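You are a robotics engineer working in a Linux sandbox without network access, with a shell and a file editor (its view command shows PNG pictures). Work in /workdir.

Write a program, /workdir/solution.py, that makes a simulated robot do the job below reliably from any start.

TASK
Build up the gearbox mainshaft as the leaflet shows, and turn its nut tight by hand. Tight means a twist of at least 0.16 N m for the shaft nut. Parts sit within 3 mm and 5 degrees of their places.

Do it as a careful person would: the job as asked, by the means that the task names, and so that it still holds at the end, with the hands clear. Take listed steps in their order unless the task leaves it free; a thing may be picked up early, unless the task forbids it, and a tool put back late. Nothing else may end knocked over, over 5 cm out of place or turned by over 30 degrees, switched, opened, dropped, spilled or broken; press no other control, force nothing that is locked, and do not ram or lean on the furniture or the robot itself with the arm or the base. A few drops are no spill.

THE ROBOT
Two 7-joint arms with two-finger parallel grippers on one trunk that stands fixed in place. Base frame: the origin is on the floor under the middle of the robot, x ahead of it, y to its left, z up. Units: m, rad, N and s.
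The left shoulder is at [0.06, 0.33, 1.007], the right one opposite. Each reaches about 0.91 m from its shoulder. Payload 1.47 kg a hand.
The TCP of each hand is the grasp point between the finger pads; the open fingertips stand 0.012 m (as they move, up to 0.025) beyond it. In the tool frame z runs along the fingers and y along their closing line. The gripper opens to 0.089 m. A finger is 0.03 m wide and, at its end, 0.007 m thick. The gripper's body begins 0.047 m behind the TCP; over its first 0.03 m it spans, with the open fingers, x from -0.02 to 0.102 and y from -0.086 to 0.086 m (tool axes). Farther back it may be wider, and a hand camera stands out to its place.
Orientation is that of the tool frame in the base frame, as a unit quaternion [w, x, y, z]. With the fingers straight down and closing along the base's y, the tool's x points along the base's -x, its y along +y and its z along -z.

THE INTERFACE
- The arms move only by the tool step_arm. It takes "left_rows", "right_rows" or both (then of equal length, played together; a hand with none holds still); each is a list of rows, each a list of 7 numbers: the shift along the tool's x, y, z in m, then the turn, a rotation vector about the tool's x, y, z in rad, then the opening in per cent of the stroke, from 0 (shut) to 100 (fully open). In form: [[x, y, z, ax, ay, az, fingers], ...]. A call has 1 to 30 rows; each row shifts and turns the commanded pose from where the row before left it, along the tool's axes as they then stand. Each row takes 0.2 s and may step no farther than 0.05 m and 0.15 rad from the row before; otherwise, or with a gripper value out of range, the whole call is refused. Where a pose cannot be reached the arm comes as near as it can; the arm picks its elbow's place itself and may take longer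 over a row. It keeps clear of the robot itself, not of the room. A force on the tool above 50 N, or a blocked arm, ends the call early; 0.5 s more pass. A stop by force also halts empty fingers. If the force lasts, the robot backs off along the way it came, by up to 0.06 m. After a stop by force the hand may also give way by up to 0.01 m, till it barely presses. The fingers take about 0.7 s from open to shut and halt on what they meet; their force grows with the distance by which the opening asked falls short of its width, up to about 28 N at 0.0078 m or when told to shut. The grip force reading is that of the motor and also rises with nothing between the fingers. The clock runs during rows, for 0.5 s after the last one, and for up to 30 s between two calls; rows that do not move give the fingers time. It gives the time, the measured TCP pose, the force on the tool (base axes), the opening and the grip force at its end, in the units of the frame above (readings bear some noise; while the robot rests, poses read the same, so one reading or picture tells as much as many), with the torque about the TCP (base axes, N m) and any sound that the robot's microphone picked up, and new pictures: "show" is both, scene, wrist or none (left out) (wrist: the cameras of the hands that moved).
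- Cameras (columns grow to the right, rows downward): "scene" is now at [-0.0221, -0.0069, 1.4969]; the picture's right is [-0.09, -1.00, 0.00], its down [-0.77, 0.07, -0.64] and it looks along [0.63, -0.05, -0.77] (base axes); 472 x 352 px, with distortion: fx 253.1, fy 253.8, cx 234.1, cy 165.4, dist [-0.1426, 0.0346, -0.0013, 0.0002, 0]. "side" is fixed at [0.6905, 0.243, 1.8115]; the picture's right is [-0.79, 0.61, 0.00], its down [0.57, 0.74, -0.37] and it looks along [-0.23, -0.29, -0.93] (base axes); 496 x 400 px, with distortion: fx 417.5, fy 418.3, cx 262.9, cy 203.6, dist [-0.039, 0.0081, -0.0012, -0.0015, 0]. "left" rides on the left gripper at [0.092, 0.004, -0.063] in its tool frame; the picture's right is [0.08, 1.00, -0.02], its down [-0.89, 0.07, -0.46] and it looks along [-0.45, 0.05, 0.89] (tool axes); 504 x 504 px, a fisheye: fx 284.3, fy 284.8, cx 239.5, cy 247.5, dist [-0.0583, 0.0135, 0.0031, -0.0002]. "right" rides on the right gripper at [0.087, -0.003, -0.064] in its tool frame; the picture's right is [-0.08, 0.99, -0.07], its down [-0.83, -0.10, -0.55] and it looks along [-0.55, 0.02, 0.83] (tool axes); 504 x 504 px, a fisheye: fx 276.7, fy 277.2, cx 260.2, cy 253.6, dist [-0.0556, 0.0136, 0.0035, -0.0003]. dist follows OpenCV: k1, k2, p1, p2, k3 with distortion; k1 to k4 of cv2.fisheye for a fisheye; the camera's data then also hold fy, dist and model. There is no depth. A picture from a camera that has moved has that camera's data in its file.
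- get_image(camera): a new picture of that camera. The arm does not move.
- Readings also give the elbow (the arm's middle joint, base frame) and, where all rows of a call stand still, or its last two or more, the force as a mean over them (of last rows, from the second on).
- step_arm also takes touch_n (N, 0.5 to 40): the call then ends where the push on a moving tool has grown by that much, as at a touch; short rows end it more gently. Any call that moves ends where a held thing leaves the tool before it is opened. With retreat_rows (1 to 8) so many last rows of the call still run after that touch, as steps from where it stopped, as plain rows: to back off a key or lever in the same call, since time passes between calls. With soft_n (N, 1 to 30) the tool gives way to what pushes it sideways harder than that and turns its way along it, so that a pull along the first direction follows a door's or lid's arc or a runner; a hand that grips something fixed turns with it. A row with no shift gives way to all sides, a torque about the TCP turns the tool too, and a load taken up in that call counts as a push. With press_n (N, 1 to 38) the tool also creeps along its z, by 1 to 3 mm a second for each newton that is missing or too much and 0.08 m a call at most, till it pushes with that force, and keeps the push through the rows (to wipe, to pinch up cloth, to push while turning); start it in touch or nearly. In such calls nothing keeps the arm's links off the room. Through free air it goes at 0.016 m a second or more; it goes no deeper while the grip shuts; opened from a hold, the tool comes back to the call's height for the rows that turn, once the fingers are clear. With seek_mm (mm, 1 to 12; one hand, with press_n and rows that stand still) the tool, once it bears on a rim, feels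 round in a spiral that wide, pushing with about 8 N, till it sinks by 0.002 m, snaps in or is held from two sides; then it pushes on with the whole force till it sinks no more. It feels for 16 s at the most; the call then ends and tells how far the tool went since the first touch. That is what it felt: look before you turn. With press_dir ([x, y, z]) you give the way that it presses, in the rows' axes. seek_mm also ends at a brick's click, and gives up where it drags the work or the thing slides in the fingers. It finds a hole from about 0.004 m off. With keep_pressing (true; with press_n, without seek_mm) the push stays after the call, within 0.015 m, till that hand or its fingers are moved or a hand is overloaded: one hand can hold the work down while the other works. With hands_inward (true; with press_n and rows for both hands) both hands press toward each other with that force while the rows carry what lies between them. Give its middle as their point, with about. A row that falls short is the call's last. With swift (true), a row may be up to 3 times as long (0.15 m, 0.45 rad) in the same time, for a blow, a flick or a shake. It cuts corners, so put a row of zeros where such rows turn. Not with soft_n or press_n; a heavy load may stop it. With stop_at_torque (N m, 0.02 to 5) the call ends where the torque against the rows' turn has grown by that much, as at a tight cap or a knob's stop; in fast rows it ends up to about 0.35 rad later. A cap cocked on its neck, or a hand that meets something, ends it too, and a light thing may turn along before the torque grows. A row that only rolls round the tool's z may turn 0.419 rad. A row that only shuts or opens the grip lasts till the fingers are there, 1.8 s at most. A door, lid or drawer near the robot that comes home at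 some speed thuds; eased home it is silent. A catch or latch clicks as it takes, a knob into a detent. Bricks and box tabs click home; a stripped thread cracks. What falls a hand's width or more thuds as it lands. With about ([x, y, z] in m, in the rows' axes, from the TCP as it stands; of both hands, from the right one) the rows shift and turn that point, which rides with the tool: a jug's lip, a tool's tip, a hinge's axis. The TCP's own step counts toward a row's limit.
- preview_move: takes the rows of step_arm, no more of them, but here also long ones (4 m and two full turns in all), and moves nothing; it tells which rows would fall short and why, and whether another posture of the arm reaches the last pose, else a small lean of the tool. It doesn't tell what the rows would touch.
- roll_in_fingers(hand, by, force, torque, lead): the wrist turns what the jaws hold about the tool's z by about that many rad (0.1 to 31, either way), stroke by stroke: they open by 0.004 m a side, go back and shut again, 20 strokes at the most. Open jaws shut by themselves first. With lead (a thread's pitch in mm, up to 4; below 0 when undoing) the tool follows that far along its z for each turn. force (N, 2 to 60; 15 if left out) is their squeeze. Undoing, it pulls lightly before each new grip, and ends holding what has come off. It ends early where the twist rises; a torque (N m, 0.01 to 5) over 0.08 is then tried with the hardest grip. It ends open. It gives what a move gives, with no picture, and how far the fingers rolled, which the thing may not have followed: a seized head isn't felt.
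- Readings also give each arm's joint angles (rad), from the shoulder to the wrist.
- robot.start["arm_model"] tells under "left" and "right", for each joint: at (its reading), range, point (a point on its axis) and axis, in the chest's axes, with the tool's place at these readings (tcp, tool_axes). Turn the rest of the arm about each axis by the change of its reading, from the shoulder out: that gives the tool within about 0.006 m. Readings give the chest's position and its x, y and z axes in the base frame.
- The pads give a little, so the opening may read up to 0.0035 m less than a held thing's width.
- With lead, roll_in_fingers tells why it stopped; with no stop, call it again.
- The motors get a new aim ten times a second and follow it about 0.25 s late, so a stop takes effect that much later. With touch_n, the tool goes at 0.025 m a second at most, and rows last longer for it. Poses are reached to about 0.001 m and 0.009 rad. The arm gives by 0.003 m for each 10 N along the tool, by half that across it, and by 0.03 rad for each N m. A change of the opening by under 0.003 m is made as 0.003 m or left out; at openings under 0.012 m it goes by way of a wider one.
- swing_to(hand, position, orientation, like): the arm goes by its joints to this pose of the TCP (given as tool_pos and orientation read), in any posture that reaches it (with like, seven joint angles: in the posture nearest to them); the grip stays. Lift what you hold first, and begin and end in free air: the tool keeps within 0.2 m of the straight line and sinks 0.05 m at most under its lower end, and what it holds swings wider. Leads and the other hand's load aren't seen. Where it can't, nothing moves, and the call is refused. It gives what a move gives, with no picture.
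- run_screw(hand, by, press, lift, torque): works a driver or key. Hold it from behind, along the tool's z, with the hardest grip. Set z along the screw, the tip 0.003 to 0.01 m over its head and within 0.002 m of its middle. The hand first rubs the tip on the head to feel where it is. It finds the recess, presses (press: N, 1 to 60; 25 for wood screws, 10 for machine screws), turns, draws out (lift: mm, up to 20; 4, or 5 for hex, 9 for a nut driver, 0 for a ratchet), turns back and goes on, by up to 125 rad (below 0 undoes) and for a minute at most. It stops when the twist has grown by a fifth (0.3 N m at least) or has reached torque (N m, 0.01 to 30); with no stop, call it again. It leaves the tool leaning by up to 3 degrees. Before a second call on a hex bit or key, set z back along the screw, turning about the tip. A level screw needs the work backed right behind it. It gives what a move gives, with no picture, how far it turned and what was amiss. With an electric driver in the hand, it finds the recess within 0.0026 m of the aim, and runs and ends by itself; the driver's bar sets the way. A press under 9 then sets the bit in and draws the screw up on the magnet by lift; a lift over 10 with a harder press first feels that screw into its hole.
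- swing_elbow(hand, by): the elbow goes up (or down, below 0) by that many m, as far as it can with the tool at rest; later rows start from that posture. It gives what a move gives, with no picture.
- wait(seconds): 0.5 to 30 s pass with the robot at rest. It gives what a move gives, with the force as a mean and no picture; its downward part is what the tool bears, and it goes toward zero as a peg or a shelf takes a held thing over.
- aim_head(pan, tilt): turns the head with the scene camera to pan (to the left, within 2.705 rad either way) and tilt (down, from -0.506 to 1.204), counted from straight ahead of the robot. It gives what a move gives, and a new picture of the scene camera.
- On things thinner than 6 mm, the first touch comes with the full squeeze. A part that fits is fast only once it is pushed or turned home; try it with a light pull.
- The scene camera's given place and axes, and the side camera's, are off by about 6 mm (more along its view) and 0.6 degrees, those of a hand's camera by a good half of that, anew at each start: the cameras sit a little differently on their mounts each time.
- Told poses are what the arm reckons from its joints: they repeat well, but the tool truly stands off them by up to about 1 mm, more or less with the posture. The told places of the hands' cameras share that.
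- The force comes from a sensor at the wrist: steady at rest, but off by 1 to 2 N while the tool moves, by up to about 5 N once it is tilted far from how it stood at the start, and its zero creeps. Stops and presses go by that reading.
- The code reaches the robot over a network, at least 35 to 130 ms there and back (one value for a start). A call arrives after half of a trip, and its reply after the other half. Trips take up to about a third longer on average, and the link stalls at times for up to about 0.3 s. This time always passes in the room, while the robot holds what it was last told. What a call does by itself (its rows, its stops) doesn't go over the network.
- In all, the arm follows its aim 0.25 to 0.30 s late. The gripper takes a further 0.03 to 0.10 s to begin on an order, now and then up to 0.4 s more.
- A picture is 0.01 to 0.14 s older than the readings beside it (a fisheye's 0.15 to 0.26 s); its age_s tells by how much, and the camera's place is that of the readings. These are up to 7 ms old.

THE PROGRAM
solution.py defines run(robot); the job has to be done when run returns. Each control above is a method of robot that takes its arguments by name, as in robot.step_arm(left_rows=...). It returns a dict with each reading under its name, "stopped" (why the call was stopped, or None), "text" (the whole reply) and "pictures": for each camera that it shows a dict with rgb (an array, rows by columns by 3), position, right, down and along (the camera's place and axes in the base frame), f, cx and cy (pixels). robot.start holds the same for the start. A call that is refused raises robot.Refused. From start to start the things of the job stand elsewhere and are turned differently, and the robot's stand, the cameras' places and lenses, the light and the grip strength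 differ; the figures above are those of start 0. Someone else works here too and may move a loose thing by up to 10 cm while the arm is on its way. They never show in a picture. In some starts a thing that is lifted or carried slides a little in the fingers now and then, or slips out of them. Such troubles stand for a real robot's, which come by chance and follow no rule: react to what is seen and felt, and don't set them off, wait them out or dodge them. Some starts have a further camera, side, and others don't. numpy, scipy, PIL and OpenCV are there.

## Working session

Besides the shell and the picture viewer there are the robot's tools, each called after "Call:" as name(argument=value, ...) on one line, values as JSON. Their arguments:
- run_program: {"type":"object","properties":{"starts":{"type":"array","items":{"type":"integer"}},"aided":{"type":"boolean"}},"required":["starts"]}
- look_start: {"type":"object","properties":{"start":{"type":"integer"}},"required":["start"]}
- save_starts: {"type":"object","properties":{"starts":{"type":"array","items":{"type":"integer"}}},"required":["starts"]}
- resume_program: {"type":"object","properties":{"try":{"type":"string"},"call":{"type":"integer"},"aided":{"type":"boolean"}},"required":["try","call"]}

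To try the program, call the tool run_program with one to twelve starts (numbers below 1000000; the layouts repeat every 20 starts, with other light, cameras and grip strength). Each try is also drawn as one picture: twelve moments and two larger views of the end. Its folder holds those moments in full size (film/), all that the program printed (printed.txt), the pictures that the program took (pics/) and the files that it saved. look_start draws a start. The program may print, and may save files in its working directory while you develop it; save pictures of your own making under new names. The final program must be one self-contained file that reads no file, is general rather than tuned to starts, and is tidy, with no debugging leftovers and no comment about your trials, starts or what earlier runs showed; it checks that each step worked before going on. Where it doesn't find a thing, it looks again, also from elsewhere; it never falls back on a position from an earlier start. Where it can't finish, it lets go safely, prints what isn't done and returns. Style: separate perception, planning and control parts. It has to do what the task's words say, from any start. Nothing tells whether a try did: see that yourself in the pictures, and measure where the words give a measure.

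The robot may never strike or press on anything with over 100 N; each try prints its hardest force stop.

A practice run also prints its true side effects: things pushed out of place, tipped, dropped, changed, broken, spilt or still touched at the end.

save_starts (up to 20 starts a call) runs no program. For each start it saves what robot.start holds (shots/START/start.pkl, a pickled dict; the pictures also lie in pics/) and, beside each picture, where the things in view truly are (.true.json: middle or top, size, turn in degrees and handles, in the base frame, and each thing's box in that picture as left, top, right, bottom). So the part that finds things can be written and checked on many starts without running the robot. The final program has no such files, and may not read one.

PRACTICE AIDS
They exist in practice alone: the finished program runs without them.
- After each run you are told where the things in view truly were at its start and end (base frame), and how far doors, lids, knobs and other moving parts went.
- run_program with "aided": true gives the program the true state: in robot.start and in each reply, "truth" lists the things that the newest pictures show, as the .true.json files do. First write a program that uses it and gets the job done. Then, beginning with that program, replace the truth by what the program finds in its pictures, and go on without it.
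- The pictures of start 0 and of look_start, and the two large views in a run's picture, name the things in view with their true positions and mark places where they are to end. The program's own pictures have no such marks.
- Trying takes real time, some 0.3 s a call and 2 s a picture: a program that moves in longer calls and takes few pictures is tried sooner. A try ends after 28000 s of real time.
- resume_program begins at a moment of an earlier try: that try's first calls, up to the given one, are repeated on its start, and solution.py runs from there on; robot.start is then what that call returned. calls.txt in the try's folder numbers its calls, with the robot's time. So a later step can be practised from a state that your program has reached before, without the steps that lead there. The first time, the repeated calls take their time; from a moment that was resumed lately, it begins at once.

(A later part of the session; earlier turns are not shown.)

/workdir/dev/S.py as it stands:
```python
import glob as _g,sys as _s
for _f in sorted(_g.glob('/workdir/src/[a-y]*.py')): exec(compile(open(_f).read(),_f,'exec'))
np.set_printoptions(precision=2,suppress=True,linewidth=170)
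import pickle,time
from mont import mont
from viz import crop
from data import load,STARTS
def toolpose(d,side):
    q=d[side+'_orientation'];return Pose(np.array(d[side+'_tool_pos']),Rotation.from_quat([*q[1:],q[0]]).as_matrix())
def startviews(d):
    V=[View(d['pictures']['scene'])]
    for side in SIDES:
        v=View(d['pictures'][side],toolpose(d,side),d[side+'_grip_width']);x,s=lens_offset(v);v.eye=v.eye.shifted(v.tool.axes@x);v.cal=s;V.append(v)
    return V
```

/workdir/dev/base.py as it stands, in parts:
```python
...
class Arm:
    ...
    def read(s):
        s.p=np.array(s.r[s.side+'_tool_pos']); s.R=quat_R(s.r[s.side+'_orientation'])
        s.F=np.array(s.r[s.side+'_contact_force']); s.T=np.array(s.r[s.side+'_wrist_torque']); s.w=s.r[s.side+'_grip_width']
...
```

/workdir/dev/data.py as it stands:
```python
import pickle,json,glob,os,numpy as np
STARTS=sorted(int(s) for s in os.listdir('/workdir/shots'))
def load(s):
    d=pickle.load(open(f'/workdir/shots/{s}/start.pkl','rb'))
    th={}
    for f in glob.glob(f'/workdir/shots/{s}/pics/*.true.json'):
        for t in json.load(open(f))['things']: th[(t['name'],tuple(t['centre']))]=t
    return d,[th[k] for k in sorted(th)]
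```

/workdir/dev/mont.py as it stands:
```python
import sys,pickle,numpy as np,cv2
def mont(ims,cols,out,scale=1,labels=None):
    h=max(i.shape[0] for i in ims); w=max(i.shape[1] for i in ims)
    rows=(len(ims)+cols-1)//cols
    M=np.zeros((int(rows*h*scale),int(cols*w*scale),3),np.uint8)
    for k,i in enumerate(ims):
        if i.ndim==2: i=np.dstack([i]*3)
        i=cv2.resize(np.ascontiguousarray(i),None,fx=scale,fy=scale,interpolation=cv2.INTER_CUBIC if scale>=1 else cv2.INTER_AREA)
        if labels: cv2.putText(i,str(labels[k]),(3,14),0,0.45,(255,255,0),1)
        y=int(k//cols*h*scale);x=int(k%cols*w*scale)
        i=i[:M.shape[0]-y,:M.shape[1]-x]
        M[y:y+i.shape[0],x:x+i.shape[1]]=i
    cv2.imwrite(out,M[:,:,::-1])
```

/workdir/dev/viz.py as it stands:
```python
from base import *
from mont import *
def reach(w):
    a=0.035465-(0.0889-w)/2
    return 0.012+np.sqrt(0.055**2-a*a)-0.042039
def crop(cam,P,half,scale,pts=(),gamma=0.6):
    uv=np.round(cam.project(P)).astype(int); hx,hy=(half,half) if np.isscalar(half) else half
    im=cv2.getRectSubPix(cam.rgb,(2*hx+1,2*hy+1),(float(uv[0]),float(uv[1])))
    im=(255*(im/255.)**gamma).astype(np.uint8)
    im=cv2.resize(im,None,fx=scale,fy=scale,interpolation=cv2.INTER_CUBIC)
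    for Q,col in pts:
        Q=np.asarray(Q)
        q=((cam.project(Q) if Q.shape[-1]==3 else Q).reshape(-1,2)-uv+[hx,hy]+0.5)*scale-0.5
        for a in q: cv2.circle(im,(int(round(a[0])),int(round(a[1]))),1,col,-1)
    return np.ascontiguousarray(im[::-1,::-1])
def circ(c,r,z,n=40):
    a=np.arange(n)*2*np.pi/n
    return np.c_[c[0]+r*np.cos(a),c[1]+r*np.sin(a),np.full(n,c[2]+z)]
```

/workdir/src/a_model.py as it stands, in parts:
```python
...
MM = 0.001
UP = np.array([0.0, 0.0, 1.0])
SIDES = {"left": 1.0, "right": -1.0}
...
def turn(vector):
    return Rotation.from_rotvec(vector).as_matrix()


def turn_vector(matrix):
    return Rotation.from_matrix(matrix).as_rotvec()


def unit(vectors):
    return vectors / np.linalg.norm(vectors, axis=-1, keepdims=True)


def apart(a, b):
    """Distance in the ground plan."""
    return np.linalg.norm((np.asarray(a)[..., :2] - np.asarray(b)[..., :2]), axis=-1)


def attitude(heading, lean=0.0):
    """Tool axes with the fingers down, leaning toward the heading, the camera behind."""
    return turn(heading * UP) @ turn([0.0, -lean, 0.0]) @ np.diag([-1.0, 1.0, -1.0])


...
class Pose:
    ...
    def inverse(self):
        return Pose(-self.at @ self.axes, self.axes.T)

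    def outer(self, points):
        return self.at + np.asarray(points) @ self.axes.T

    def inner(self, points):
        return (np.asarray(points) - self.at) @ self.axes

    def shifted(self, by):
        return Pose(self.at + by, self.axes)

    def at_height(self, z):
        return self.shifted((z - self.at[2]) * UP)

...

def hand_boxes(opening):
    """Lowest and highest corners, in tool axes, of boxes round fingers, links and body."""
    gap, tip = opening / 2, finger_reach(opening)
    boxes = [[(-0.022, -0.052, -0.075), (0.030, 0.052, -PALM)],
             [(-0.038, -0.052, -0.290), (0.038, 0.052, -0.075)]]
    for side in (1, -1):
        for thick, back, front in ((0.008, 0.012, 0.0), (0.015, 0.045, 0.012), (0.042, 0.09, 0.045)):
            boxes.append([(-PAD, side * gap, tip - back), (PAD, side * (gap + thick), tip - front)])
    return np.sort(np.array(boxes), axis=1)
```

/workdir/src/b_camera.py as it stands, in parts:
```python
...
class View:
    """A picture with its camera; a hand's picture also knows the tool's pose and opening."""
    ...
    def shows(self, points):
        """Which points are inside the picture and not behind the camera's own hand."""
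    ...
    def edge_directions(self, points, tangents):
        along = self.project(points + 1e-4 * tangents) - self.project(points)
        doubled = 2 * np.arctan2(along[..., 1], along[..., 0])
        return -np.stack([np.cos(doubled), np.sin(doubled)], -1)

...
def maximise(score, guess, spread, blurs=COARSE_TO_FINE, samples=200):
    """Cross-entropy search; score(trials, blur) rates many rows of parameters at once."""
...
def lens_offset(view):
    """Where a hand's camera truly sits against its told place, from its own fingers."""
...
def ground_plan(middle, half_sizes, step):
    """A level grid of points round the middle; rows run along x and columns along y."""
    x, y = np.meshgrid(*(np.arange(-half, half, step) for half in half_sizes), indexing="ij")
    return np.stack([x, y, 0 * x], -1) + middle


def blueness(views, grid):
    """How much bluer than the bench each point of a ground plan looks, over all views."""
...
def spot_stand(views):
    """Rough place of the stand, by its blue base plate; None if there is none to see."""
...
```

View /workdir/dev/a.png

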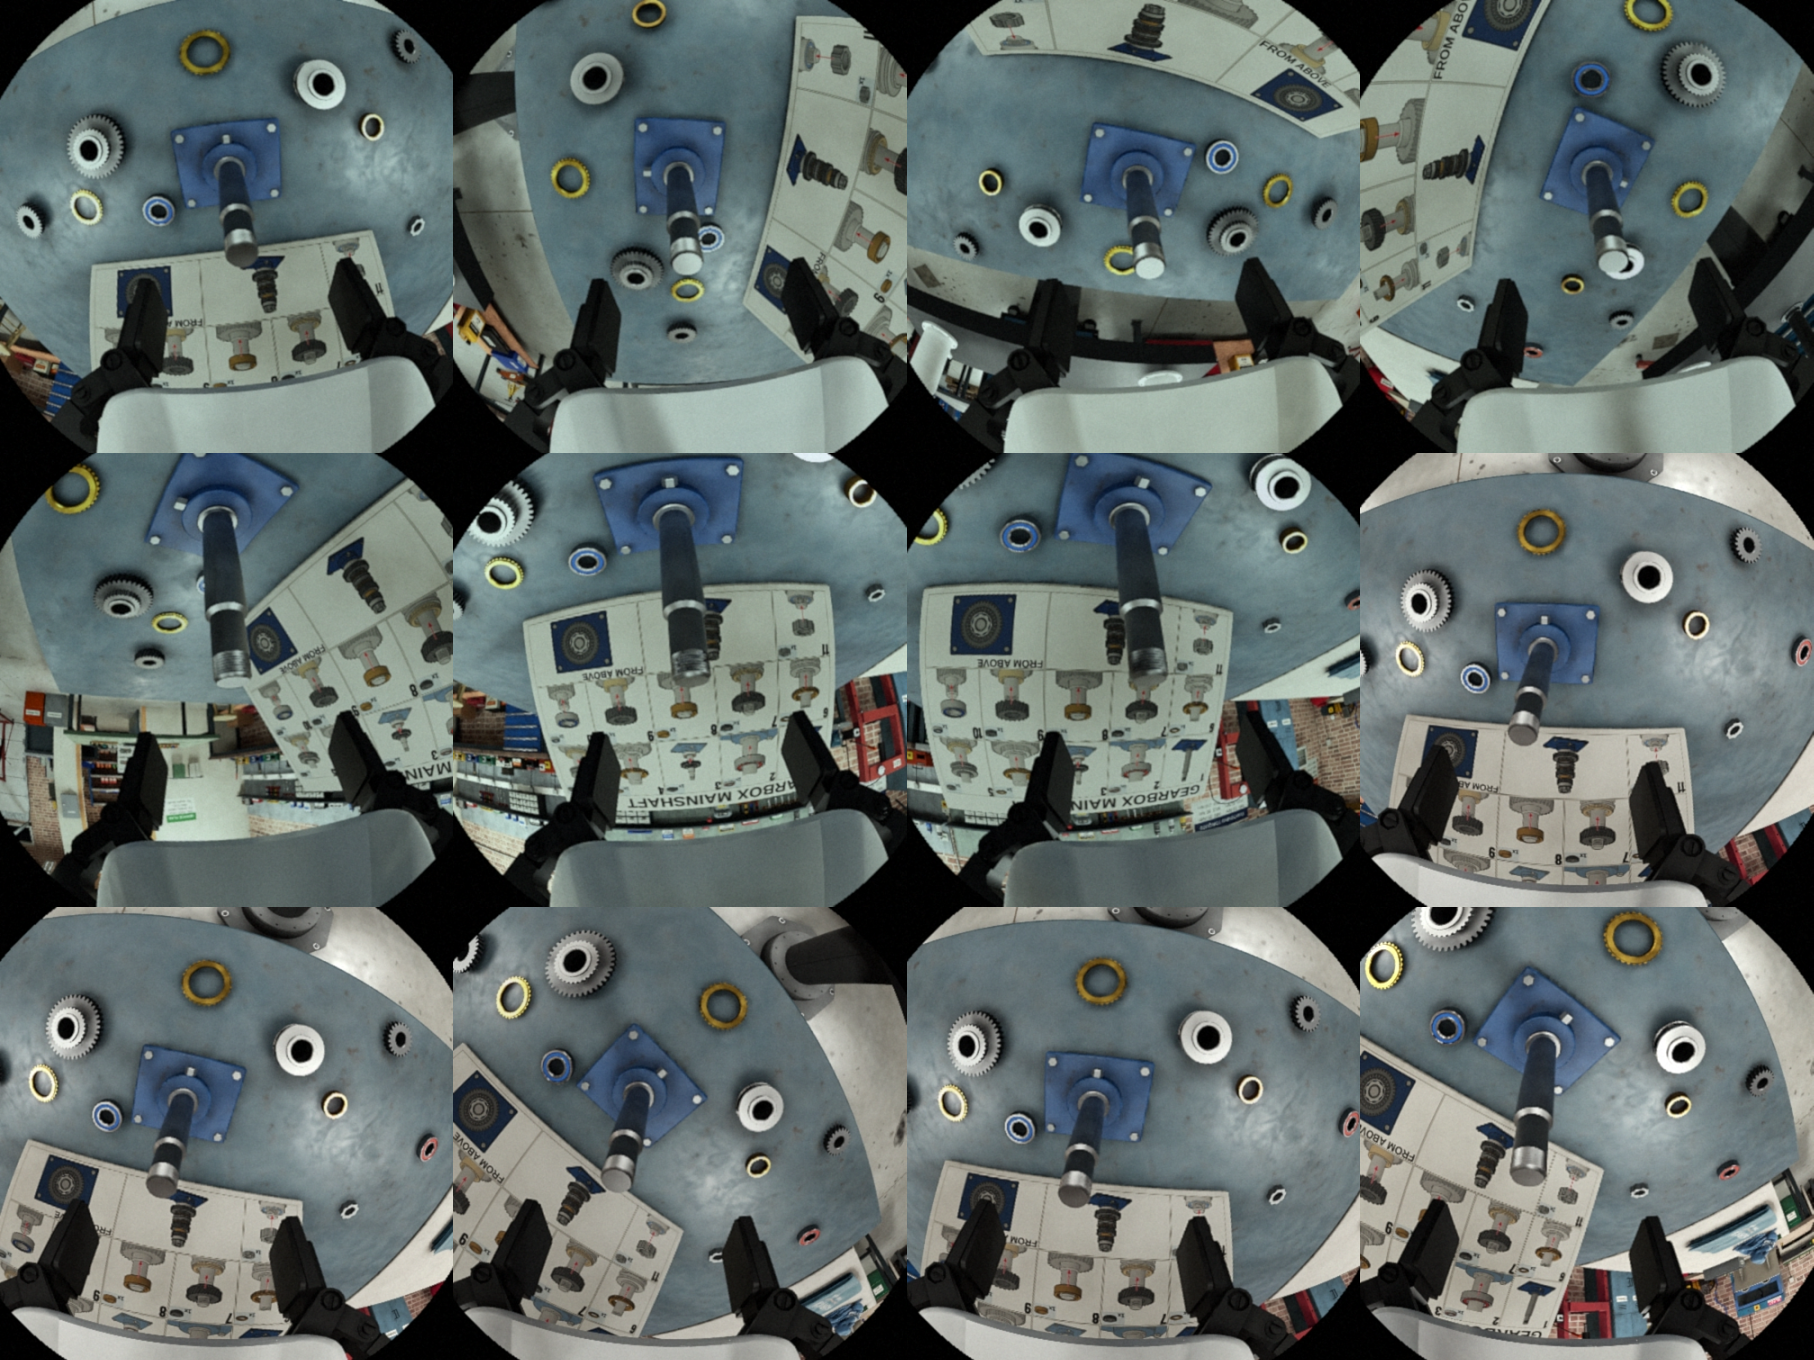

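```bash
cd /workdir && df -h . | tail -1 && python - <<'E'
import re
s=open('src/a_model.py').read()
s=s.replace('''def hand_boxes(opening):''','''CAMERA_BOXES = np.array([[(0.070, -0.022, -0.100), (0.103, 0.022, -0.058)],
                         [(0.030, -0.022, -0.150), (0.114, 0.022, -0.078)]])


def hand_boxes(opening):''').replace("(-0.022, -0.052, -0.075)","(-0.020, -0.052, -0.075)")
open('src/a_model.py','w').write(s)
E
cat > src/a_shapes.py <<'E'
def circle(radius, height, count):
    """Points and tangents of a level circle round the origin."""
    angle = np.arange(count) * 2 * np.pi / count
    outward = np.stack([np.cos(angle), np.sin(angle), 0 * angle], -1)
    return radius * outward + height * UP, np.cross(UP, outward)


class Shape:
    """A turned part, given in mm at nominal size with heights from its lower face.

    drums: (radius, bottom, top) of the cylinders that make up its body.
    rims: (radius, height) of the circles that show as edges in a picture.
    """

    def __init__(self, name, bore, drums, rims=()):
        self.name = name
        self.bore = bore * MM
        self.drums = np.array(drums, float) * MM
        self.rims = np.array(rims, float) * MM
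        self.radius = self.drums[:, 0].max()
        self.height = self.drums[:, 2].max()
        self.waist = self.drums[self.drums[:, 0].argmax(), 1]

    def hides(self, points, eye, slack=1.0 * MM):
        """Which points the body covers for an eye, all in the shape's own frame."""
        rays = eye - points + 1e-12
        nearest = -(points * rays)[..., :2].sum(-1) / (rays ** 2)[..., :2].sum(-1)
        hidden = np.zeros(points.shape[:-1], bool)
        for radius, bottom, top in self.drums:
            ends = [(z - points[..., 2]) / rays[..., 2] for z in (bottom, top - slack)]
            enter, leave = np.clip(np.sort(ends, axis=0), 0.0, 1.0)
            radii = [apart(points, -rays * t[..., None])
                     for t in (enter, leave, np.clip(nearest, enter, leave))]
            hidden |= ((leave > enter) & (np.min(radii, 0) < radius - slack)
                       & (np.max(radii, 0) > self.bore + slack))
        return hidden

    def outline(self, eye):
        """Points and tangents of the edges that an eye sees."""
        pieces = [circle(radius, height, 36) for radius, height in self.rims]
        across = unit(np.cross(UP, eye))
        for (radius, bottom, top), side in itertools.product(self.drums, (1, -1)):
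            heights = np.arange(bottom + 2 * MM, top - MM, 3 * MM)[:, None]
            pieces.append((side * radius * across + heights * UP, UP + 0 * heights))
        points, tangents = (np.vstack(column) for column in zip(*pieces))
        seen = ~self.hides(points, eye)
        return points[seen], tangents[seen]


LARGE_BEARING = Shape("large bearing", 12, [(25, 0, 14.4)])
LARGE_GEAR = Shape("large gear", 12, [(38, 0, 13.5), (23, 13.5, 21.5), (16.5, 21.5, 25.3)])
RING = Shape("synchro ring", 17.7, [(25, 0, 4), (23.5, 4, 7.9)])
HUB = Shape("synchro hub", 12, [(16.5, 0, 4), (28, 4, 7.5), (25, 7.5, 16.5), (28, 16.5, 20), (16.5, 20, 23.9)])
MEDIUM_GEAR = Shape("medium gear", 12, [(16.5, 0, 4), (23, 4, 8), (27.7, 8, 21.4)])
SPACER = Shape("bronze spacer", 12, [(16.8, 0, 11.6)])
SMALL_GEAR = Shape("small gear", 9.5, [(22.3, 0, 13.5)])
SMALL_BEARING = Shape("small bearing", 9.5, [(20.2, 0, 11.6)])
NUT = Shape("shaft nut", 9.5, [(17, 0, 12.6)])
SHAFT = Shape("shaft", 0, [(27, 7, 22), (15.5, 22, 27), (11.3, 27, 119.5), (9, 119.5, 149), (8.5, 149, 161.5)],
              [(27, 22), (15.5, 25), (11.3, 27), (11.3, 119.5), (9, 123), (8.8, 149), (8, 161)])
PLATE = np.array([47, 58, 12]) * MM
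LEAFLET_ORDER = (LARGE_BEARING, LARGE_GEAR, RING, HUB, RING, MEDIUM_GEAR, SPACER, SMALL_GEAR,
                 SMALL_BEARING, NUT)


@dataclass(frozen=True, eq=False)
class Thing:
    """A shape at its true size, with the pose of the middle of its lower face."""
    shape: Shape
    pose: Pose
    scale: float = 1.0

    @property
    def at(self):
        return self.pose.at

    @property
    def radius(self):
        return self.shape.radius * self.scale

    @property
    def height(self):
        return self.shape.height * self.scale

    def hides(self, points, eye):
        return self.shape.hides(self.pose.inner(points) / self.scale, self.pose.inner(eye) / self.scale)

    def outline(self, eye):
        points, tangents = self.shape.outline(self.pose.inner(eye) / self.scale)
        return self.pose.outer(points * self.scale), tangents @ self.pose.axes.T

    def skin(self):
        """Points all over its outer wall."""
        return self.pose.outer(self.scale * np.vstack(
            [circle(radius, height, int(radius / MM))[0] for radius, bottom, top in self.shape.drums
             for height in np.arange(top, bottom, -radius / 2)]))


E
cat > src/c_fit.py <<'E'
def fit(thing, views, shift, scale=1e-7, tilt=1e-7, screens=(), blurs=COARSE_TO_FINE, samples=120):
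    """Lay a thing's outline on the edges in the views; gives it moved, and its support.

    shift, scale and tilt say how far off it may be; screens are things that may cover it.
    """
    outlines = []
    for view in views:
        points, tangents = thing.outline(view.eye.at)
        seen = view.shows(points)
        for screen in screens:
            seen &= ~screen.hides(points, view.eye.at)
        if seen.mean() > 0.4:
            outlines.append((view, points[seen] - thing.at, view.edge_directions(points, tangents)[seen],
                             seen.mean() / np.sum((view.eye.at - thing.at) ** 2)))
    if not outlines:
        return thing, 0.0

    def score(trials, blur):
        maps = turn(trials[:, 4:] @ np.eye(2, 3)).transpose(0, 2, 1) * (1 + trials[:, 3, None, None])
        return np.average([view.support(thing.at + trials[:, None, :3] + points @ maps, directions, blur).mean(1)
                           for view, points, directions, _ in outlines], 0, [o[-1] for o in outlines])

    spread = [*np.maximum(shift, 1e-7), scale, tilt, tilt]
    best, support = maximise(score, np.zeros(6), spread, blurs, samples)
    pose = Pose(thing.at + best[:3], turn([*best[4:], 0.0]) @ thing.pose.axes)
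    return Thing(thing.shape, pose, thing.scale * (1 + best[3])), support


def find_plate(views, near):
    """Pose of the stand's base plate, its x axis pointing away from the robot."""
    grid = ground_plan(near, (0.12, 0.12), MM)
    mask = (cv2.blur(blueness(views, grid), (3, 3)) > 0.15).astype(np.uint8)
    patches = cv2.findContours(cv2.morphologyEx(mask, cv2.MORPH_OPEN, np.ones((7, 7))),
                               cv2.RETR_EXTERNAL, cv2.CHAIN_APPROX_NONE)[0]
    if not patches:
        return None
    (column, row), _, angle = cv2.minAreaRect(max(patches, key=cv2.contourArea))
    return Pose(grid[round(row), round(column)], turn(np.radians((45 - angle) % 90 - 45) * UP))


E
cat > src/m_plan.py <<'E'
# ======================================================================================
# Planning
# ======================================================================================

CRUISE = 0.215          # TCP height over the bench that clears the shaft with any part held
HEADINGS = np.arange(-np.pi, np.pi, np.pi / 18)


class Arm:
    """Kinematics of one arm: which ways it can go, and in how easy a posture."""

    def __init__(self, start, side):
        model = start["arm_model"][side]
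        chest = Pose(np.array(start["chest position"]), np.array(start["chest axes"]).T)
        self.side, self.sign = side, SIDES[side]
        self.zero, self.limits = np.array(model["at"]), np.array(model["range"])
        self.pivots = chest.outer(model["point"])
        self.hinges = unit(np.array(model["axis"]) @ chest.axes.T)
        self.tool = chest @ Pose(np.array(model["tcp"]), np.array(model["tool_axes"]).T)
        self.home = Pose(np.array([0.36, 0.40 * self.sign, 1.06]), attitude(0.9 * self.sign))
        self.home_joints = self.follow(np.array([[0.0, -0.4, 0.0, 1.4, 0.0, 1.3, -2.4]]), [[self.home] * 6])[0][0]

    def _forward(self, joints):
        turns = turn((self.hinges * (joints - self.zero)[..., None]).reshape(-1, 3))
        axes, shift, pivots, hinges = np.eye(3)[None], np.zeros((len(joints), 3)), [], []
        for pivot, hinge, step in zip(self.pivots, self.hinges, turns.reshape(-1, 7, 3, 3).swapaxes(0, 1)):
            pivots.append(axes @ pivot + shift)
            axes = axes @ step
            hinges.append(axes @ hinge)
            shift = pivots[-1] - axes @ pivot
        return axes @ self.tool.at + shift, axes @ self.tool.axes, np.stack(pivots, 1), np.stack(hinges, 1)

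    def follow(self, joints, ways):
        """Joints at the ends of equally long ways, and the least margin met on each, in rad."""
        joints, ease = np.broadcast_to(joints, (len(ways), 7)), np.inf
        for poses in zip(*ways):
            places, attitudes = np.array([p.at for p in poses]), np.array([p.axes for p in poses])
            for _ in range(3):
                at, axes, pivots, hinges = self._forward(joints)
                error = np.hstack([places - at, turn_vector(attitudes @ axes.swapaxes(1, 2))])
                rates = np.dstack([np.cross(hinges, at[:, None] - pivots), hinges])
                step = rates @ np.linalg.solve(rates.swapaxes(1, 2) @ rates + 1e-5 * np.eye(6), error[..., None])
                joints = joints + np.clip(step[..., 0], -0.5, 0.5)
            margins = np.minimum(joints - EASY_JOINTS[:, 0], EASY_JOINTS[:, 1] - joints).min(1)
            off_shoulder = 5 * (apart(pivots[:, 5], pivots[:, 0]) - 0.18)
            arrived = np.where(np.linalg.norm(error, axis=1) < 0.005, 1.0, -1.0)
            ease = np.minimum(ease, np.min([margins, off_shoulder, arrived], 0))
        return joints, ease

    def _bearing(self, pose):
        """Heading and lean; the heading counts from the last joint's gap, facing the shoulder."""
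        heading = np.arctan2(-pose.axes[0, 1], pose.axes[1, 1])
        outward = np.arctan2(*(pose.at - self.pivots[0])[1::-1])
        return (outward + (heading - outward) % (self.sign * 2 * np.pi),
                np.arctan2(-pose.axes[2, 0], -pose.axes[2, 2]))

    def across(self, start, goal, count=None):
        """Poses on the straight way, with the wrist turning the way round that it can."""
        ends = np.array([[*pose.at, *self._bearing(pose)] for pose in (start, goal)])
        change = ends[1] - ends[0]
        count = count or int(max(np.linalg.norm(change[:3]) / 0.03, np.linalg.norm(change[3:]) / 0.13)) + 1
        return [Pose(row[:3], attitude(*row[3:])) for row in np.linspace(*ends, count + 1)[1:]]


EASY_JOINTS = np.array([(-2.8, 2.8), (-1.8, 1.8), (-2.8, 2.8), (0.65, 2.75), (-2.0, 2.0), (0.3, 2.9), (-2.85, 2.85)])


def vantage(arm, spot, heading, lean):
    """A pose in easy reach that comes nearest to the wanted one, for a look at the bench."""
    back = unit((arm.pivots[0] - spot) * [1, 1, 0])
    for retreat in np.arange(0.0, 0.3, 0.04):
        turns = sorted(HEADINGS[abs(HEADINGS) < 0.9], key=abs)
        poses = [Pose(spot + retreat * back, attitude(heading + by, lean)) for by in turns]
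        ease = arm.follow(arm.home_joints, [arm.across(arm.home, pose, 14) for pose in poses])[1]
        if ease.max() > 0.12:
            return poses[np.argmax(ease > 0.12)]
    return None


E
cd dev && cat > t14.py <<'E'
from S import *
d,T=load(0)
for side in SIDES:
    a=Arm(d,side);print(a.home_joints)
    print(a.follow(a.zero,[a.across(toolpose(d,side),a.home)]))
    for y in(0,0.2,0.38):
      for h in (-0.9,0,0.9):
        t=time.time();p=vantage(a,np.array([0.61,-0.117+a.sign*y,0.955]),h,0.3 if y==0 else 0);print(y,h,p.at,a._bearing(p),a.follow(a.home_joints,[a.across(a.home,p)]),round(time.time()-t,2))
for s in range(20):
    d,T=load(s);print(d['left_tool_pos'],d['left_joint angles'],d['right_tool_pos'],d['right_joint angles'],d['chest position'])
E
python t14.py
```

```text
/dev/vda        252G  1.7G   80G   3% /
[-0.06 -0.59 -0.12  2.3  -0.07  1.43 -2.4 ]
(array([[ 0.42, -0.68, -0.46,  2.29, -0.28,  1.48, -2.16]]), array([0.25]))
0 -0.9 [ 0.61 -0.12  0.95] (np.float64(5.034119456780718), np.float64(0.30000000000000004)) (array([[ 0.43,  0.7 ,  0.32,  1.2 , -0.05,  1.02,  2.56]]), array([0.28])) 0.03
0 0 [ 0.61 -0.12  0.95] (np.float64(-3.552713678800501e-15), np.float64(0.30000000000000004)) (array([[ 0.52,  0.73,  0.37,  1.14, -0.5 ,  1.13, -2.19]]), array([0.29])) 0.03
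0 0.9 [ 0.61 -0.12  0.95] (np.float64(0.3764012244016982), np.float64(0.30000000000000004)) (array([[ 0.59,  0.85,  0.37,  0.92, -0.57,  1.33, -1.82]]), array([0.27])) 0.02
0.2 -0.9 [0.61 0.08 0.95] (np.float64(5.20865238198015), np.float64(-0.0)) (array([[ 0.08,  0.51,  0.46,  1.45, -0.23,  1.24,  2.62]]), array([0.23])) 0.03
0.2 0 [0.61 0.08 0.95] (np.float64(-3.552713678800501e-15), np.float64(-0.0)) (array([[ 0.29,  0.47,  0.17,  1.45, -0.08,  1.23, -2.67]]), array([0.18])) 0.02
0.2 0.9 [0.61 0.08 0.95] (np.float64(0.8999999999999964), np.float64(-0.0)) (array([[ 0.24,  0.48,  0.23,  1.45, -0.11,  1.23, -1.75]]), array([0.33])) 0.02
0.38 -0.9 [0.61 0.26 0.95] (np.float64(5.383185307179582), np.float64(-0.0)) (array([[-0.22,  0.31,  0.39,  1.7 , -0.13,  1.15,  2.45]]), array([0.29])) 0.03
0.38 0 [0.61 0.26 0.95] (np.float64(0.34906585039886195), np.float64(-0.0)) (array([[ 0.12,  0.29, -0.  ,  1.71,  0.  ,  1.15, -2.67]]), array([0.18])) 0.02
0.38 0.9 [0.61 0.26 0.95] (np.float64(0.8999999999999966), np.float64(-0.0)) (array([[ 0.08,  0.29,  0.05,  1.71, -0.02,  1.15, -2.11]]), array([0.36])) 0.02
[-0.06 -0.59 -0.12  2.3  -0.07  1.43 -2.4 ]
(array([[ 0.76, -0.82, -0.66,  2.27, -0.46,  1.57, -1.96]]), array([0.18]))
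0 -0.9 [ 0.61 -0.12  0.95] (np.float64(-0.9000000000000037), np.float64(0.30000000000000004)) (array([[ 0.21,  0.38,  0.32,  1.63, -0.46,  1.14, -1.55]]), array([0.31])) 0.02
0 0 [ 0.61 -0.12  0.95] (np.float64(-3.552713678800501e-15), np.float64(0.30000000000000004)) (array([[ 0.23,  0.23,  0.19,  1.89, -0.23,  0.77, -2.59]]), array([0.26])) 0.02
0 0.9 [ 0.61 -0.12  0.95] (np.float64(-5.383185307179589), np.float64(0.3)) (array([[-0.03,  0.25,  0.39,  1.87,  0.09,  0.79,  2.52]]), array([0.28])) 0.03
0.2 -0.9 [ 0.61 -0.32  0.95] (np.float64(-0.9000000000000037), np.float64(-0.0)) (array([[ 0.04,  0.28, -0.02,  1.73,  0.  ,  1.14, -2.22]]), array([0.37])) 0.02
0.2 0 [ 0.61 -0.32  0.95] (np.float64(-5.7595865315812915), np.float64(-0.0)) (array([[-0.29,  0.29,  0.35,  1.72, -0.11,  1.14,  2.72]]), array([0.13])) 0.03
0.2 0.9 [ 0.61 -0.32  0.95] (np.float64(-5.38318530717959), np.float64(-0.0)) (array([[-0.26,  0.29,  0.33,  1.72, -0.1 ,  1.14,  2.33]]), array([0.29])) 0.03
0.38 -0.9 [ 0.61 -0.5   0.95] (np.float64(-0.9000000000000037), np.float64(-0.0)) (array([[-0.11,  0.37, -0.23,  1.61,  0.09,  1.18, -2.59]]), array([0.26])) 0.02
0.38 0 [ 0.61 -0.5   0.95] (np.float64(-6.108652381980157), np.float64(-0.0)) (array([[-0.36,  0.36,  0.08,  1.61, -0.03,  1.17,  2.69]]), array([0.16])) 0.03
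0.38 0.9 [ 0.61 -0.5   0.95] (np.float64(-5.383185307179589), np.float64(-0.0)) (array([[-0.33,  0.36,  0.04,  1.61, -0.02,  1.17,  1.96]]), array([0.3])) 0.03
[0.3699, 0.13, 1.1445] [0.836, -0.344, -0.202, 1.868, -0.066, 1.611, -2.498] [0.3275, -0.215, 1.1715] [1.175, -0.653, -0.443, 1.941, -0.271, 1.799, -2.389] [0.0, -0.0001, 1.007]
[0.3522, 0.1713, 1.1491] [0.993, -0.485, -0.342, 1.943, -0.157, 1.66, -2.468] [0.4206, -0.193, 1.0886] [1.559, -0.585, -0.876, 1.986, -0.438, 1.557, -2.365] [0.0001, -0.0, 1.0071]
[0.3159, 0.2322, 1.1694] [1.127, -0.71, -0.414, 1.983, -0.274, 1.817, -2.405] [0.3698, -0.1286, 1.1217] [1.002, -0.375, -0.33, 1.946, -0.119, 1.552, -2.445] [-0.0, -0.0, 1.007]
[0.3383, 0.1973, 1.1957] [0.927, -0.501, -0.304, 1.815, -0.148, 1.806, -2.517] [0.3852, -0.0727, 1.1829] [0.625, -0.141, 0.04, 1.571, 0.005, 1.712, -2.475] [0.0002, -0.0, 1.007]
[0.4457, 0.4345, 1.1275] [-1.299, -0.396, 0.803, 1.827, 0.283, 1.597, 2.613] [0.391, -0.0227, 1.164] [0.67, -0.037, 0.075, 1.515, 0.003, 1.663, -2.396] [-0.0001, 0.0001, 1.007]
[0.4084, 0.2173, 1.1002] [1.243, -0.525, -0.684, 2.016, -0.323, 1.548, -2.508] [0.3801, -0.0965, 1.0905] [0.792, -0.279, -0.138, 1.972, -0.037, 1.447, -2.473] [-0.0001, -0.0, 1.0071]
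[0.3098, 0.2394, 1.1728] [1.251, -0.771, -0.459, 1.977, -0.33, 1.866, -2.33] [0.3182, -0.0378, 1.1491] [0.737, -0.262, 0.093, 1.789, 0.019, 1.614, -2.309] [-0.0001, 0.0, 1.0071]
[0.3611, 0.151, 1.0858] [1.136, -0.494, -0.454, 2.114, -0.211, 1.482, -2.393] [0.3917, -0.2458, 1.0729] [1.112, -0.613, -0.628, 2.162, -0.346, 1.499, -2.539] [0.0, -0.0001, 1.007]
[0.3414, 0.1914, 1.1568] [1.248, -0.609, -0.492, 1.95, -0.278, 1.735, -2.356] [0.3668, -0.1362, 1.0822] [1.004, -0.421, -0.349, 2.093, -0.14, 1.447, -2.44] [-0.0001, -0.0001, 1.007]
[0.3338, 0.2048, 1.1584] [1.314, -0.679, -0.518, 1.967, -0.323, 1.775, -2.314] [0.3536, -0.1701, 1.1142] [1.108, -0.536, -0.429, 2.061, -0.215, 1.576, -2.409] [-0.0, 0.0, 1.007]
[0.3565, 0.1629, 1.1753] [1.038, -0.433, -0.367, 1.822, -0.152, 1.726, -2.459] [0.3648, -0.1433, 1.1849] [1.061, -0.363, -0.374, 1.74, -0.131, 1.738, -2.452] [-0.0001, 0.0001, 1.007]
[0.3524, 0.1708, 1.1808] [1.03, -0.452, -0.36, 1.819, -0.157, 1.747, -2.466] [0.3476, -0.1814, 1.1014] [1.04, -0.574, -0.396, 2.129, -0.209, 1.55, -2.433] [-0.0002, -0.0, 1.0069]
[0.3555, 0.1635, 1.1161] [0.99, -0.49, -0.346, 2.044, -0.161, 1.564, -2.457] [0.3612, -0.1519, 1.1179] [1.058, -0.459, -0.387, 2.009, -0.166, 1.564, -2.433] [0.0001, -0.0, 1.007]
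[0.3635, 0.1446, 1.1499] [0.956, -0.393, -0.302, 1.878, -0.115, 1.642, -2.471] [0.3653, -0.1411, 1.1116] [1.072, -0.431, -0.393, 2.007, -0.161, 1.538, -2.424] [-0.0002, 0.0, 1.0071]
[0.3821, 0.0859, 1.1761] [0.698, -0.187, -0.042, 1.637, -0.007, 1.689, -2.485] [0.3376, -0.1986, 1.152] [1.079, -0.595, -0.401, 1.986, -0.223, 1.709, -2.431] [-0.0001, 0.0001, 1.007]
[0.3743, 0.1152, 1.0967] [0.88, -0.335, -0.229, 1.997, -0.075, 1.473, -2.468] [0.3182, -0.2282, 1.162] [1.171, -0.719, -0.438, 2.002, -0.291, 1.801, -2.377] [-0.0, -0.0001, 1.0069]
[0.3206, -0.0044, 1.1807] [0.806, -0.113, 0.093, 1.546, 0.01, 1.709, -2.243] [0.4457, -0.4351, 1.1017] [-1.258, -0.401, 0.787, 1.913, 0.281, 1.524, 2.606] [-0.0001, 0.0001, 1.0072]
[0.3844, 0.0783, 1.0789] [0.801, -0.234, -0.122, 1.963, -0.031, 1.408, -2.454] [0.4034, -0.227, 1.1011] [1.546, -0.731, -0.824, 2.012, -0.515, 1.663, -2.323] [-0.0, -0.0001, 1.007]
[0.3726, 0.2748, 1.1349] [0.902, -0.606, -0.473, 2.025, -0.264, 1.665, -2.663] [0.3862, -0.0653, 1.1551] [0.661, -0.154, 0.017, 1.667, 0.002, 1.63, -2.461] [0.0001, -0.0001, 1.0071]
[0.3541, 0.1676, 1.1239] [1.114, -0.522, -0.428, 2.023, -0.209, 1.6, -2.41] [0.3768, -0.1055, 1.1472] [0.864, -0.276, -0.201, 1.799, -0.054, 1.611, -2.473] [0.0001, 0.0, 1.0068]
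```

```bash
cd /workdir && grep -h "stopped" runs/00*/calls.txt runs/00*/printed.txt | cut -c1-330 | sed 's/[0-9.-]\+/N/g' | sort | uniq -c | sort -rn | head -12; head -5 runs/008_start0/calls.txt | cut -c1-300
cat > src/p_control.py <<'E'
# ======================================================================================
# Control
# ======================================================================================


class Trouble(Exception):
    """A step did not work."""


class Slipped(Trouble):
    """The held part left the fingers."""


class Hand:
    """Moves one hand, keeps track of its commanded pose and checks what it is told."""

    def __init__(self, robot, side):
        self.robot, self.side = robot, side
        self.arm = Arm(robot.start, side)
        self._take(robot.start)
        self.aim, self.asked_opening = self.pose, self.opening
        self.holding = False
        self.lens = np.zeros(3)

    def _take(self, reply):
        def read(name):
            return np.array(reply[f"{self.side}_{name}"], float)

        self.reply = reply
        self.pose = Pose(read("tool_pos"), Rotation.from_quat(np.roll(read("orientation"), -1)).as_matrix())
        self.force, self.torque = read("contact_force"), read("wrist_torque")
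        self.joints, self.opening = read("joint angles"), float(read("grip_width"))

    def _call(self, control, **arguments):
        """Use a control that leaves the commanded pose where the hand ends."""
        self._take(control(**arguments))
        self.aim = self.pose
        if self.holding and self.opening < 5 * MM:
            self.holding = False
            raise Slipped("it slipped out of the fingers")
        return self.reply["stopped"]

    def _play(self, poses, **options):
        """Go through the poses, one to a row; gives the reason if it was stopped."""
        fingers = float(np.clip(100 * self.asked_opening / STROKE, 0, 100))
        for first in range(0, len(poses), 30):
            way = [self.aim] + poses[first:first + 30]
            steps = [a.inverse() @ b for a, b in zip(way, way[1:])]
            rows = [[*step.at.tolist(), *turn_vector(step.axes).tolist(), fingers] for step in steps]
            stopped = self._call(self.robot.step_arm, **{f"{self.side}_rows": rows}, **options)
            if stopped:
                return stopped
            lag = way[-1].inverse() @ self.pose
            if "press_n" not in options and np.linalg.norm(lag.at) < 5 * MM:
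                self.aim = way[-1] @ Pose(0.4 * lag.at, turn(0.4 * turn_vector(lag.axes)))
        return None

    def move(self, poses):
        """Go through free air."""
        stopped = self._play(poses)
        if stopped or np.linalg.norm(self.pose.at - poses[-1].at) > 5 * MM:
            raise Trouble(f"the {self.side} hand did not arrive ({stopped or 'out of reach'})")

    def travel(self, goal):
        self.move(self.arm.across(self.aim, goal))

    def go_home(self):
        """From above the work to the robot's side, into the posture that plans start from."""
        home = self.arm.home
        self._play(self.arm.across(self.aim, home))
        if abs(self.joints - self.arm.home_joints).max() > 0.1:
            self._call(self.robot.swing_to, hand=self.side, position=home.at.tolist(),
                       orientation=np.roll(Rotation.from_matrix(home.axes).as_quat(), 1).tolist(),
                       like=self.arm.home_joints.tolist())

    def view(self):
        """The picture of the last reply, from where the camera truly sits."""
        view = View(self.reply["pictures"][self.side], self.pose, self.opening)
        view.eye = view.eye.shifted(self.pose.axes @ self.lens)
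        return view

    def look(self):
        self._play([self.aim], show="wrist")
        return self.view()


E
cat > dev/debug.py <<'E'


# ---- practice wrapper
import pickle as _pk, traceback as _tb, time as _tm
class _Spy:
    def __init__(s, robot):
        s._r = robot; s.start = robot.start; s.Refused = robot.Refused; s.log = [("start", {}, robot.start)]
    def __getattr__(s, name):
        f = getattr(s._r, name)
        def g(**kw):
            r = f(**kw); s.log.append((name, kw, r))
            if r.get("stopped"): print("      [%d %.0fs] %s" % (len(s.log) - 1, r.get("clock", 0), r["stopped"][:150]))
            elif name not in ("step_arm", "get_image", "swing_to"): print("      [%d] %s" % (len(s.log) - 1, r["text"].split("head pan")[-1][:400]))
            if "sound" in r["text"] or "heard" in r["text"]: print("      [%d]" % (len(s.log) - 1), [l for l in r["text"].split("\n") if "sound" in l or "heard" in l])
            return r
        return g
_run = run
np.set_printoptions(precision=2, suppress=True, linewidth=170)
def run(robot):
    global SPY
    SPY = _Spy(robot)
    try: _run(SPY)
    except Exception: print(_tb.format_exc())
    print("calls", len(SPY.log), "clock", [l[2]["clock"] for l in SPY.log if "clock" in l[2]][-1], "cpu", round(_tm.process_time()))
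    _pk.dump(SPY.log, open("log.pkl", "wb"))
E
cat > dev/j1.py <<'E'
def run(robot):
    hands=[Hand(robot,s) for s in SIDES]
    for h in hands: h.lens=lens_offset(h.view())[0]
    V=[h.view() for h in hands]
    plate=find_plate(V,spot_stand(V+[View(robot.start['pictures']['scene'])])).at_height(BENCH_HEIGHT)
    for h in hands: h.go_home(); print(h.joints,h.arm.home_joints,h.pose.at)
    robot.get_image(camera='scene')
    for h in hands:
        yaw=turn_vector(plate.axes)[2]
        for y,hd,lean in((0,-0.9,.3),(0,0,0.3),(0,0.9,.3),(0.2,0.3,0),(0.38,0.5,0)):
            p=vantage(h.arm,plate.outer([0,y*h.arm.sign,CRUISE]),yaw+hd*h.arm.sign,lean)
            q=h.arm.follow(h.joints,[h.arm.across(h.aim,p)])
            h.travel(p);h.look();print(h.joints,q,(h.pose.at-p.at)*1e3)
        h.go_home()
E
cat > build.sh <<'E'
#!/bin/bash
# usage: build.sh [extra files]  (with extras: a practice build)
cd /workdir; cat src/[a-y]*.py "$@" > solution.py; python -c "import ast;ast.parse(open('solution.py').read())"
E
chmod +x build.sh; ./build.sh dev/j1.py dev/debug.py
```

```text
     16 stopped stopped in row N (right hand): the force on the tool changed by as much as was asked; the commanded pose now lies on the row's line, as far along as the tool got
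      5 stopped stopped in row N (right hand): the force on the tool changed by as much as was asked; the commanded 
      4 stopped stopped in row N (left hand): the force on the tool changed by as much as was asked; the commanded p
      2 stopped stopped in row N (right hand): the force on the tool passed its limit at N N (the readings are from
      2 stopped in row N (right hand): it sank and bears again, or is held from two sides; the commanded pose is now the measured one
      2 stopped in row N (left hand): it sank and bears again, or is held from two sides; the commanded pose is now the measured one
      1 {'stopped': None, 'text': 'right hand would fall short: row N, N (row N: the arm is stretched; short by N m and N rad; no clear posture reaches the last pose from here)', 'right hand would fall short': 'row N, N (row N: the arm is stretched; short by N m and N rad; no clear posture reaches the last pose from here)', 
      1 stopped stopped in row N (right hand): the held thing left the tool; the commanded pose is now the measured 
      1 stopped stopped in row N (right hand): the held thing left the tool; the commanded pose is now the measured
      1 stopped stopped in row N (left hand): the held thing left the tool; the commanded pose is now the measured o
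      1 stopped stopped in row N (left hand): the force on the tool passed its limit at N N (the readings are from 
      1 stopped in row N (right hand): the force on the tool changed by as much as was asked; the commanded pose now lies on the row's line, as far along as the tool got
1 2.4 s step_arm
2 4.6 s step_arm
3 5.4 s step_arm
4 7.1 s step_arm
5 9.8 s step_arm
```

Call:
run_program(starts=[0,1], aided=true)

```text
start 0: the program ran to its end; ended at 19 s after 10 calls; force stops 0; side effects: none; picture: runs/009_start0/film.png
truly, at the start (base frame, m): large bearing middle [0.573, 0.292, 0.748], turned 165.0 degrees; large gear middle [0.566, -0.267, 0.754], turned 69.0 degrees; synchro hub middle [0.524, -0.015, 0.753], turned 173.0 degrees; medium gear middle [0.642, -0.419, 0.752], turned 76.0 degrees; bronze spacer middle [0.57, 0.058, 0.747], turned 49.0 degrees; small gear middle [0.453, 0.114, 0.748], turned 10.0 degrees; small bearing middle [0.66, -0.205, 0.747], turned 107.0 degrees; synchro ring middle [0.486, -0.131, 0.745], turned 129.0 degrees; synchro ring middle [0.643, -0.309, 0.745], turned -148.0 degrees; shaft nut middle [0.726, 0.189, 0.748], turned -156.0 degrees
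truly, at the end (base frame, m): large bearing middle [0.573, 0.292, 0.748], turned 165.0 degrees; large gear middle [0.566, -0.267, 0.754], turned 69.0 degrees; synchro hub middle [0.524, -0.015, 0.753], turned 173.0 degrees; medium gear middle [0.642, -0.419, 0.752], turned 76.0 degrees; bronze spacer middle [0.57, 0.058, 0.747], turned 49.0 degrees; small gear middle [0.453, 0.114, 0.748], turned 10.0 degrees; small bearing middle [0.66, -0.205, 0.747], turned 107.0 degrees; synchro ring middle [0.486, -0.131, 0.745], turned 129.0 degrees; synchro ring middle [0.643, -0.309, 0.745], turned -148.0 degrees; shaft nut middle [0.726, 0.189, 0.748], turned -156.0 degrees; mainshaft leaflet middle [0.831, -0.123, 0.877], turned -88.0 degrees
[-0.04 -0.6  -0.14  2.31 -0.08  1.43 -2.38] [-0.06 -0.59 -0.12  2.3  -0.07  1.43 -2.4 ] [0.36 0.4  1.06]
[-0.04 -0.59 -0.14  2.3  -0.08  1.43 -2.38] [-0.06 -0.59 -0.12  2.3  -0.07  1.43 -2.4 ] [ 0.36 -0.4   1.06]
[0.47 0.68 0.26 1.22 0.01 1.   2.54] (array([[ 0.44,  0.7 ,  0.3 ,  1.19, -0.03,  1.02,  2.56]]), array([0.27])) [-0.9 -0.4  0.8]
Traceback (most recent call last):
  File "solution.py", line 594, in run
    try: _run(SPY)
         ~~~~^^^^^
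  File "solution.py", line 571, in run
    h.travel(p);h.look();print(h.joints,q,(h.pose.at-p.at)*1e3)
    ~~~~~~~~^^^
  File "solution.py", line 537, in travel
    self.move(self.arm.across(self.aim, goal))
    ~~~~~~~~~^^^^^^^^^^^^^^^^^^^^^^^^^^^^^^^^^
  File "solution.py", line 532, in move
    stopped = self._play(poses)
  File "solution.py", line 522, in _play
    stopped = self._call(self.robot.step_arm, **{f"{self.side}_rows": rows}, **options)
  File "solution.py", line 508, in _call
    self._take(control(**arguments))
               ~~~~~~~^^^^^^^^^^^^^
  File "solution.py", line 583, in g
    r = f(**kw); s.log.append((name, kw, r))
Refused: row 1 steps farther than a row can; nothing moved

calls 10 clock 19.2 cpu 1

start 1: the program ran to its end; ended at 80 s after 33 calls; force stops 0; side effects: none; picture: runs/009_start1/film.png
truly, at the start (base frame, m): large bearing middle [0.44, -0.05, 0.741], turned 3.0 degrees; large gear middle [0.394, 0.3, 0.746], turned -90.0 degrees; synchro hub middle [0.525, -0.081, 0.745], turned 73.0 degrees; medium gear middle [0.641, -0.226, 0.744], turned 98.0 degrees; bronze spacer middle [0.412, 0.03, 0.739], turned 150.0 degrees; small gear middle [0.551, 0.165, 0.74], turned -56.0 degrees; small bearing middle [0.472, -0.211, 0.739], turned -127.0 degrees; synchro ring middle [0.631, -0.028, 0.737], turned 11.0 degrees; synchro ring middle [0.566, 0.405, 0.737], turned 176.0 degrees; shaft nut middle [0.489, 0.267, 0.74], turned 173.0 degrees
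truly, at the end (base frame, m): large bearing middle [0.44, -0.05, 0.741], turned 3.0 degrees; large gear middle [0.394, 0.3, 0.746], turned -90.0 degrees; synchro hub middle [0.525, -0.081, 0.745], turned 73.0 degrees; medium gear middle [0.641, -0.226, 0.744], turned 98.0 degrees; bronze spacer middle [0.412, 0.03, 0.739], turned 150.0 degrees; small gear middle [0.551, 0.165, 0.74], turned -56.0 degrees; small bearing middle [0.472, -0.211, 0.739], turned -127.0 degrees; synchro ring middle [0.631, -0.028, 0.737], turned 11.0 degrees; synchro ring middle [0.566, 0.405, 0.737], turned 176.0 degrees; shaft nut middle [0.489, 0.267, 0.74], turned 173.0 degrees
[-0.04 -0.59 -0.14  2.31 -0.08  1.43 -2.39] [-0.06 -0.59 -0.12  2.3  -0.07  1.43 -2.4 ] [0.36 0.4  1.06]
[-0.04 -0.59 -0.14  2.3  -0.08  1.43 -2.38] [-0.06 -0.59 -0.12  2.3  -0.07  1.43 -2.4 ] [ 0.36 -0.4   1.06]
[-0.07  0.17  0.59  1.99  0.07  0.74  2.59] (array([[-0.08,  0.17,  0.6 ,  1.99,  0.07,  0.75,  2.6 ]]), array([0.25])) [-0.2  0.3  0.9]
[-0.53  0.61  1.39  1.85 -0.95  1.17 -1.72] (array([[-0.53,  0.61,  1.39,  1.86, -0.95,  1.17, -1.72]]), array([0.41])) [0.1 0.2 1.1]
[-0.15  0.62  1.09  1.56 -0.81  1.48 -0.94] (array([[-0.15,  0.62,  1.09,  1.56, -0.82,  1.48, -0.94]]), array([0.91])) [-0.  -0.2  0.2]
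[-1.33  0.66  1.78  2.11 -0.68  1.27 -1.85] (array([[-1.35,  0.61,  1.77,  2.11, -0.63,  1.24, -1.89]]), array([0.64])) [-0.79 -0.03  0.8 ]
[-1.85  0.87  1.95  2.24 -0.8   1.39 -1.94] (array([[-1.87,  0.85,  1.95,  2.25, -0.79,  1.37, -1.95]]), array([0.5])) [-0.24  0.25 -0.2 ]
[ 0.17  0.34  0.5   1.78 -0.02  0.81  2.63] (array([[ 0.15,  0.34,  0.52,  1.78, -0.02,  0.8 ,  2.64]]), array([0.21])) [ 0.9 -0.4  0.8]
[-0.31  0.69  1.29  1.73 -0.96  1.09 -2.13] (array([[-0.3 ,  0.69,  1.28,  1.73, -0.95,  1.09, -2.14]]), array([-0.05])) [ 0.5 -0.2  0.7]
[ 0.04  0.68  1.02  1.47 -0.88  1.39 -1.31] (array([[ 0.05,  0.68,  1.02,  1.47, -0.88,  1.39, -1.31]]), array([0.82])) [ 0.2 -0.6  0.2]
[-0.62  0.69  1.27  1.63 -0.67  1.33 -2.17] (array([[-0.62,  0.68,  1.27,  1.63, -0.67,  1.33, -2.16]]), array([0.69])) [0.69 0.03 0.1 ]
[-0.87  0.7   1.22  1.57 -0.67  1.34 -2.3 ] (array([[-0.87,  0.71,  1.21,  1.56, -0.67,  1.35, -2.29]]), array([0.56])) [-0.06  0.05  0.2 ]
calls 34 clock 79.7 cpu 2
```

```bash
cd /workdir && python - <<'E'
import pickle
L=pickle.load(open('runs/009_start0/log.pkl','rb'))
for n,kw,r in L[1:]:
    print(n,{k:(len(v) if 'rows' in k else v) for k,v in kw.items()},r.get('clock'),r.get('left_tool_pos'),r.get('left_joint angles'),r['text'].split('head pan')[-1][:400])
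E
```

```text
step_arm {'left_rows': 10} 3.5 [0.3603, 0.4005, 1.0609] [0.415, -0.67, -0.463, 2.286, -0.279, 1.478, -2.175] , tilt: [-0.086, 0.883]
swing_to {'hand': 'left', 'position': [0.36, 0.4, 1.06], 'orientation': [0.0, -0.43496553411123023, 0.9004471023526769, 0.0], 'like': [-0.0647094346912741, -0.5901495262682589, -0.12138298022902652, 2.301674529988422, -0.06816130450321152, 1.4267742536795298, -2.397993597175726]} 4.8 [0.3599, 0.3997, 1.0599] [-0.038, -0.597, -0.14, 2.306, -0.08, 1.426, -2.382] , tilt: [-0.086, 0.883]
step_arm {'right_rows': 8} 7.0 [0.3598, 0.4001, 1.0601] [-0.035, -0.599, -0.141, 2.307, -0.082, 1.424, -2.381] , tilt: [-0.086, 0.883]
swing_to {'hand': 'right', 'position': [0.36, -0.4, 1.06], 'orientation': [0.0, 0.43496553411123023, 0.9004471023526769, 0.0], 'like': [-0.06498658448367697, -0.5912733463897092, -0.1214050568123129, 2.3027975360751167, -0.06830025606408628, 1.427005419032928, -2.397332162771045]} 8.7 [0.3597, 0.4, 1.0601] [-0.035, -0.599, -0.141, 2.307, -0.082, 1.424, -2.381] , tilt: [-0.086, 0.883]
get_image {'camera': 'scene'} None None None taken
step_arm {'left_rows': 30} 15.4 [0.5929, -0.0864, 0.962] [0.365, 0.627, 0.337, 1.278, 0.03, 1.091, 2.246] , tilt: [-0.086, 0.883]
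step_arm {'left_rows': 2} 16.4 [0.6096, -0.1183, 0.9555] [0.468, 0.686, 0.26, 1.21, 0.009, 1.005, 2.539] , tilt: [-0.086, 0.883]
step_arm {'left_rows': 1, 'show': 'wrist'} 17.2 [0.6091, -0.1184, 0.9558] [0.466, 0.684, 0.262, 1.215, 0.009, 1.002, 2.538] , tilt: [-0.086, 0.883]
step_arm {'left_rows': 30} 19.2 [0.6079, -0.1169, 0.9549] [0.51, 1.143, 0.391, 0.363, -0.058, 1.618, 1.716] , tilt: [-0.086, 0.883]
```

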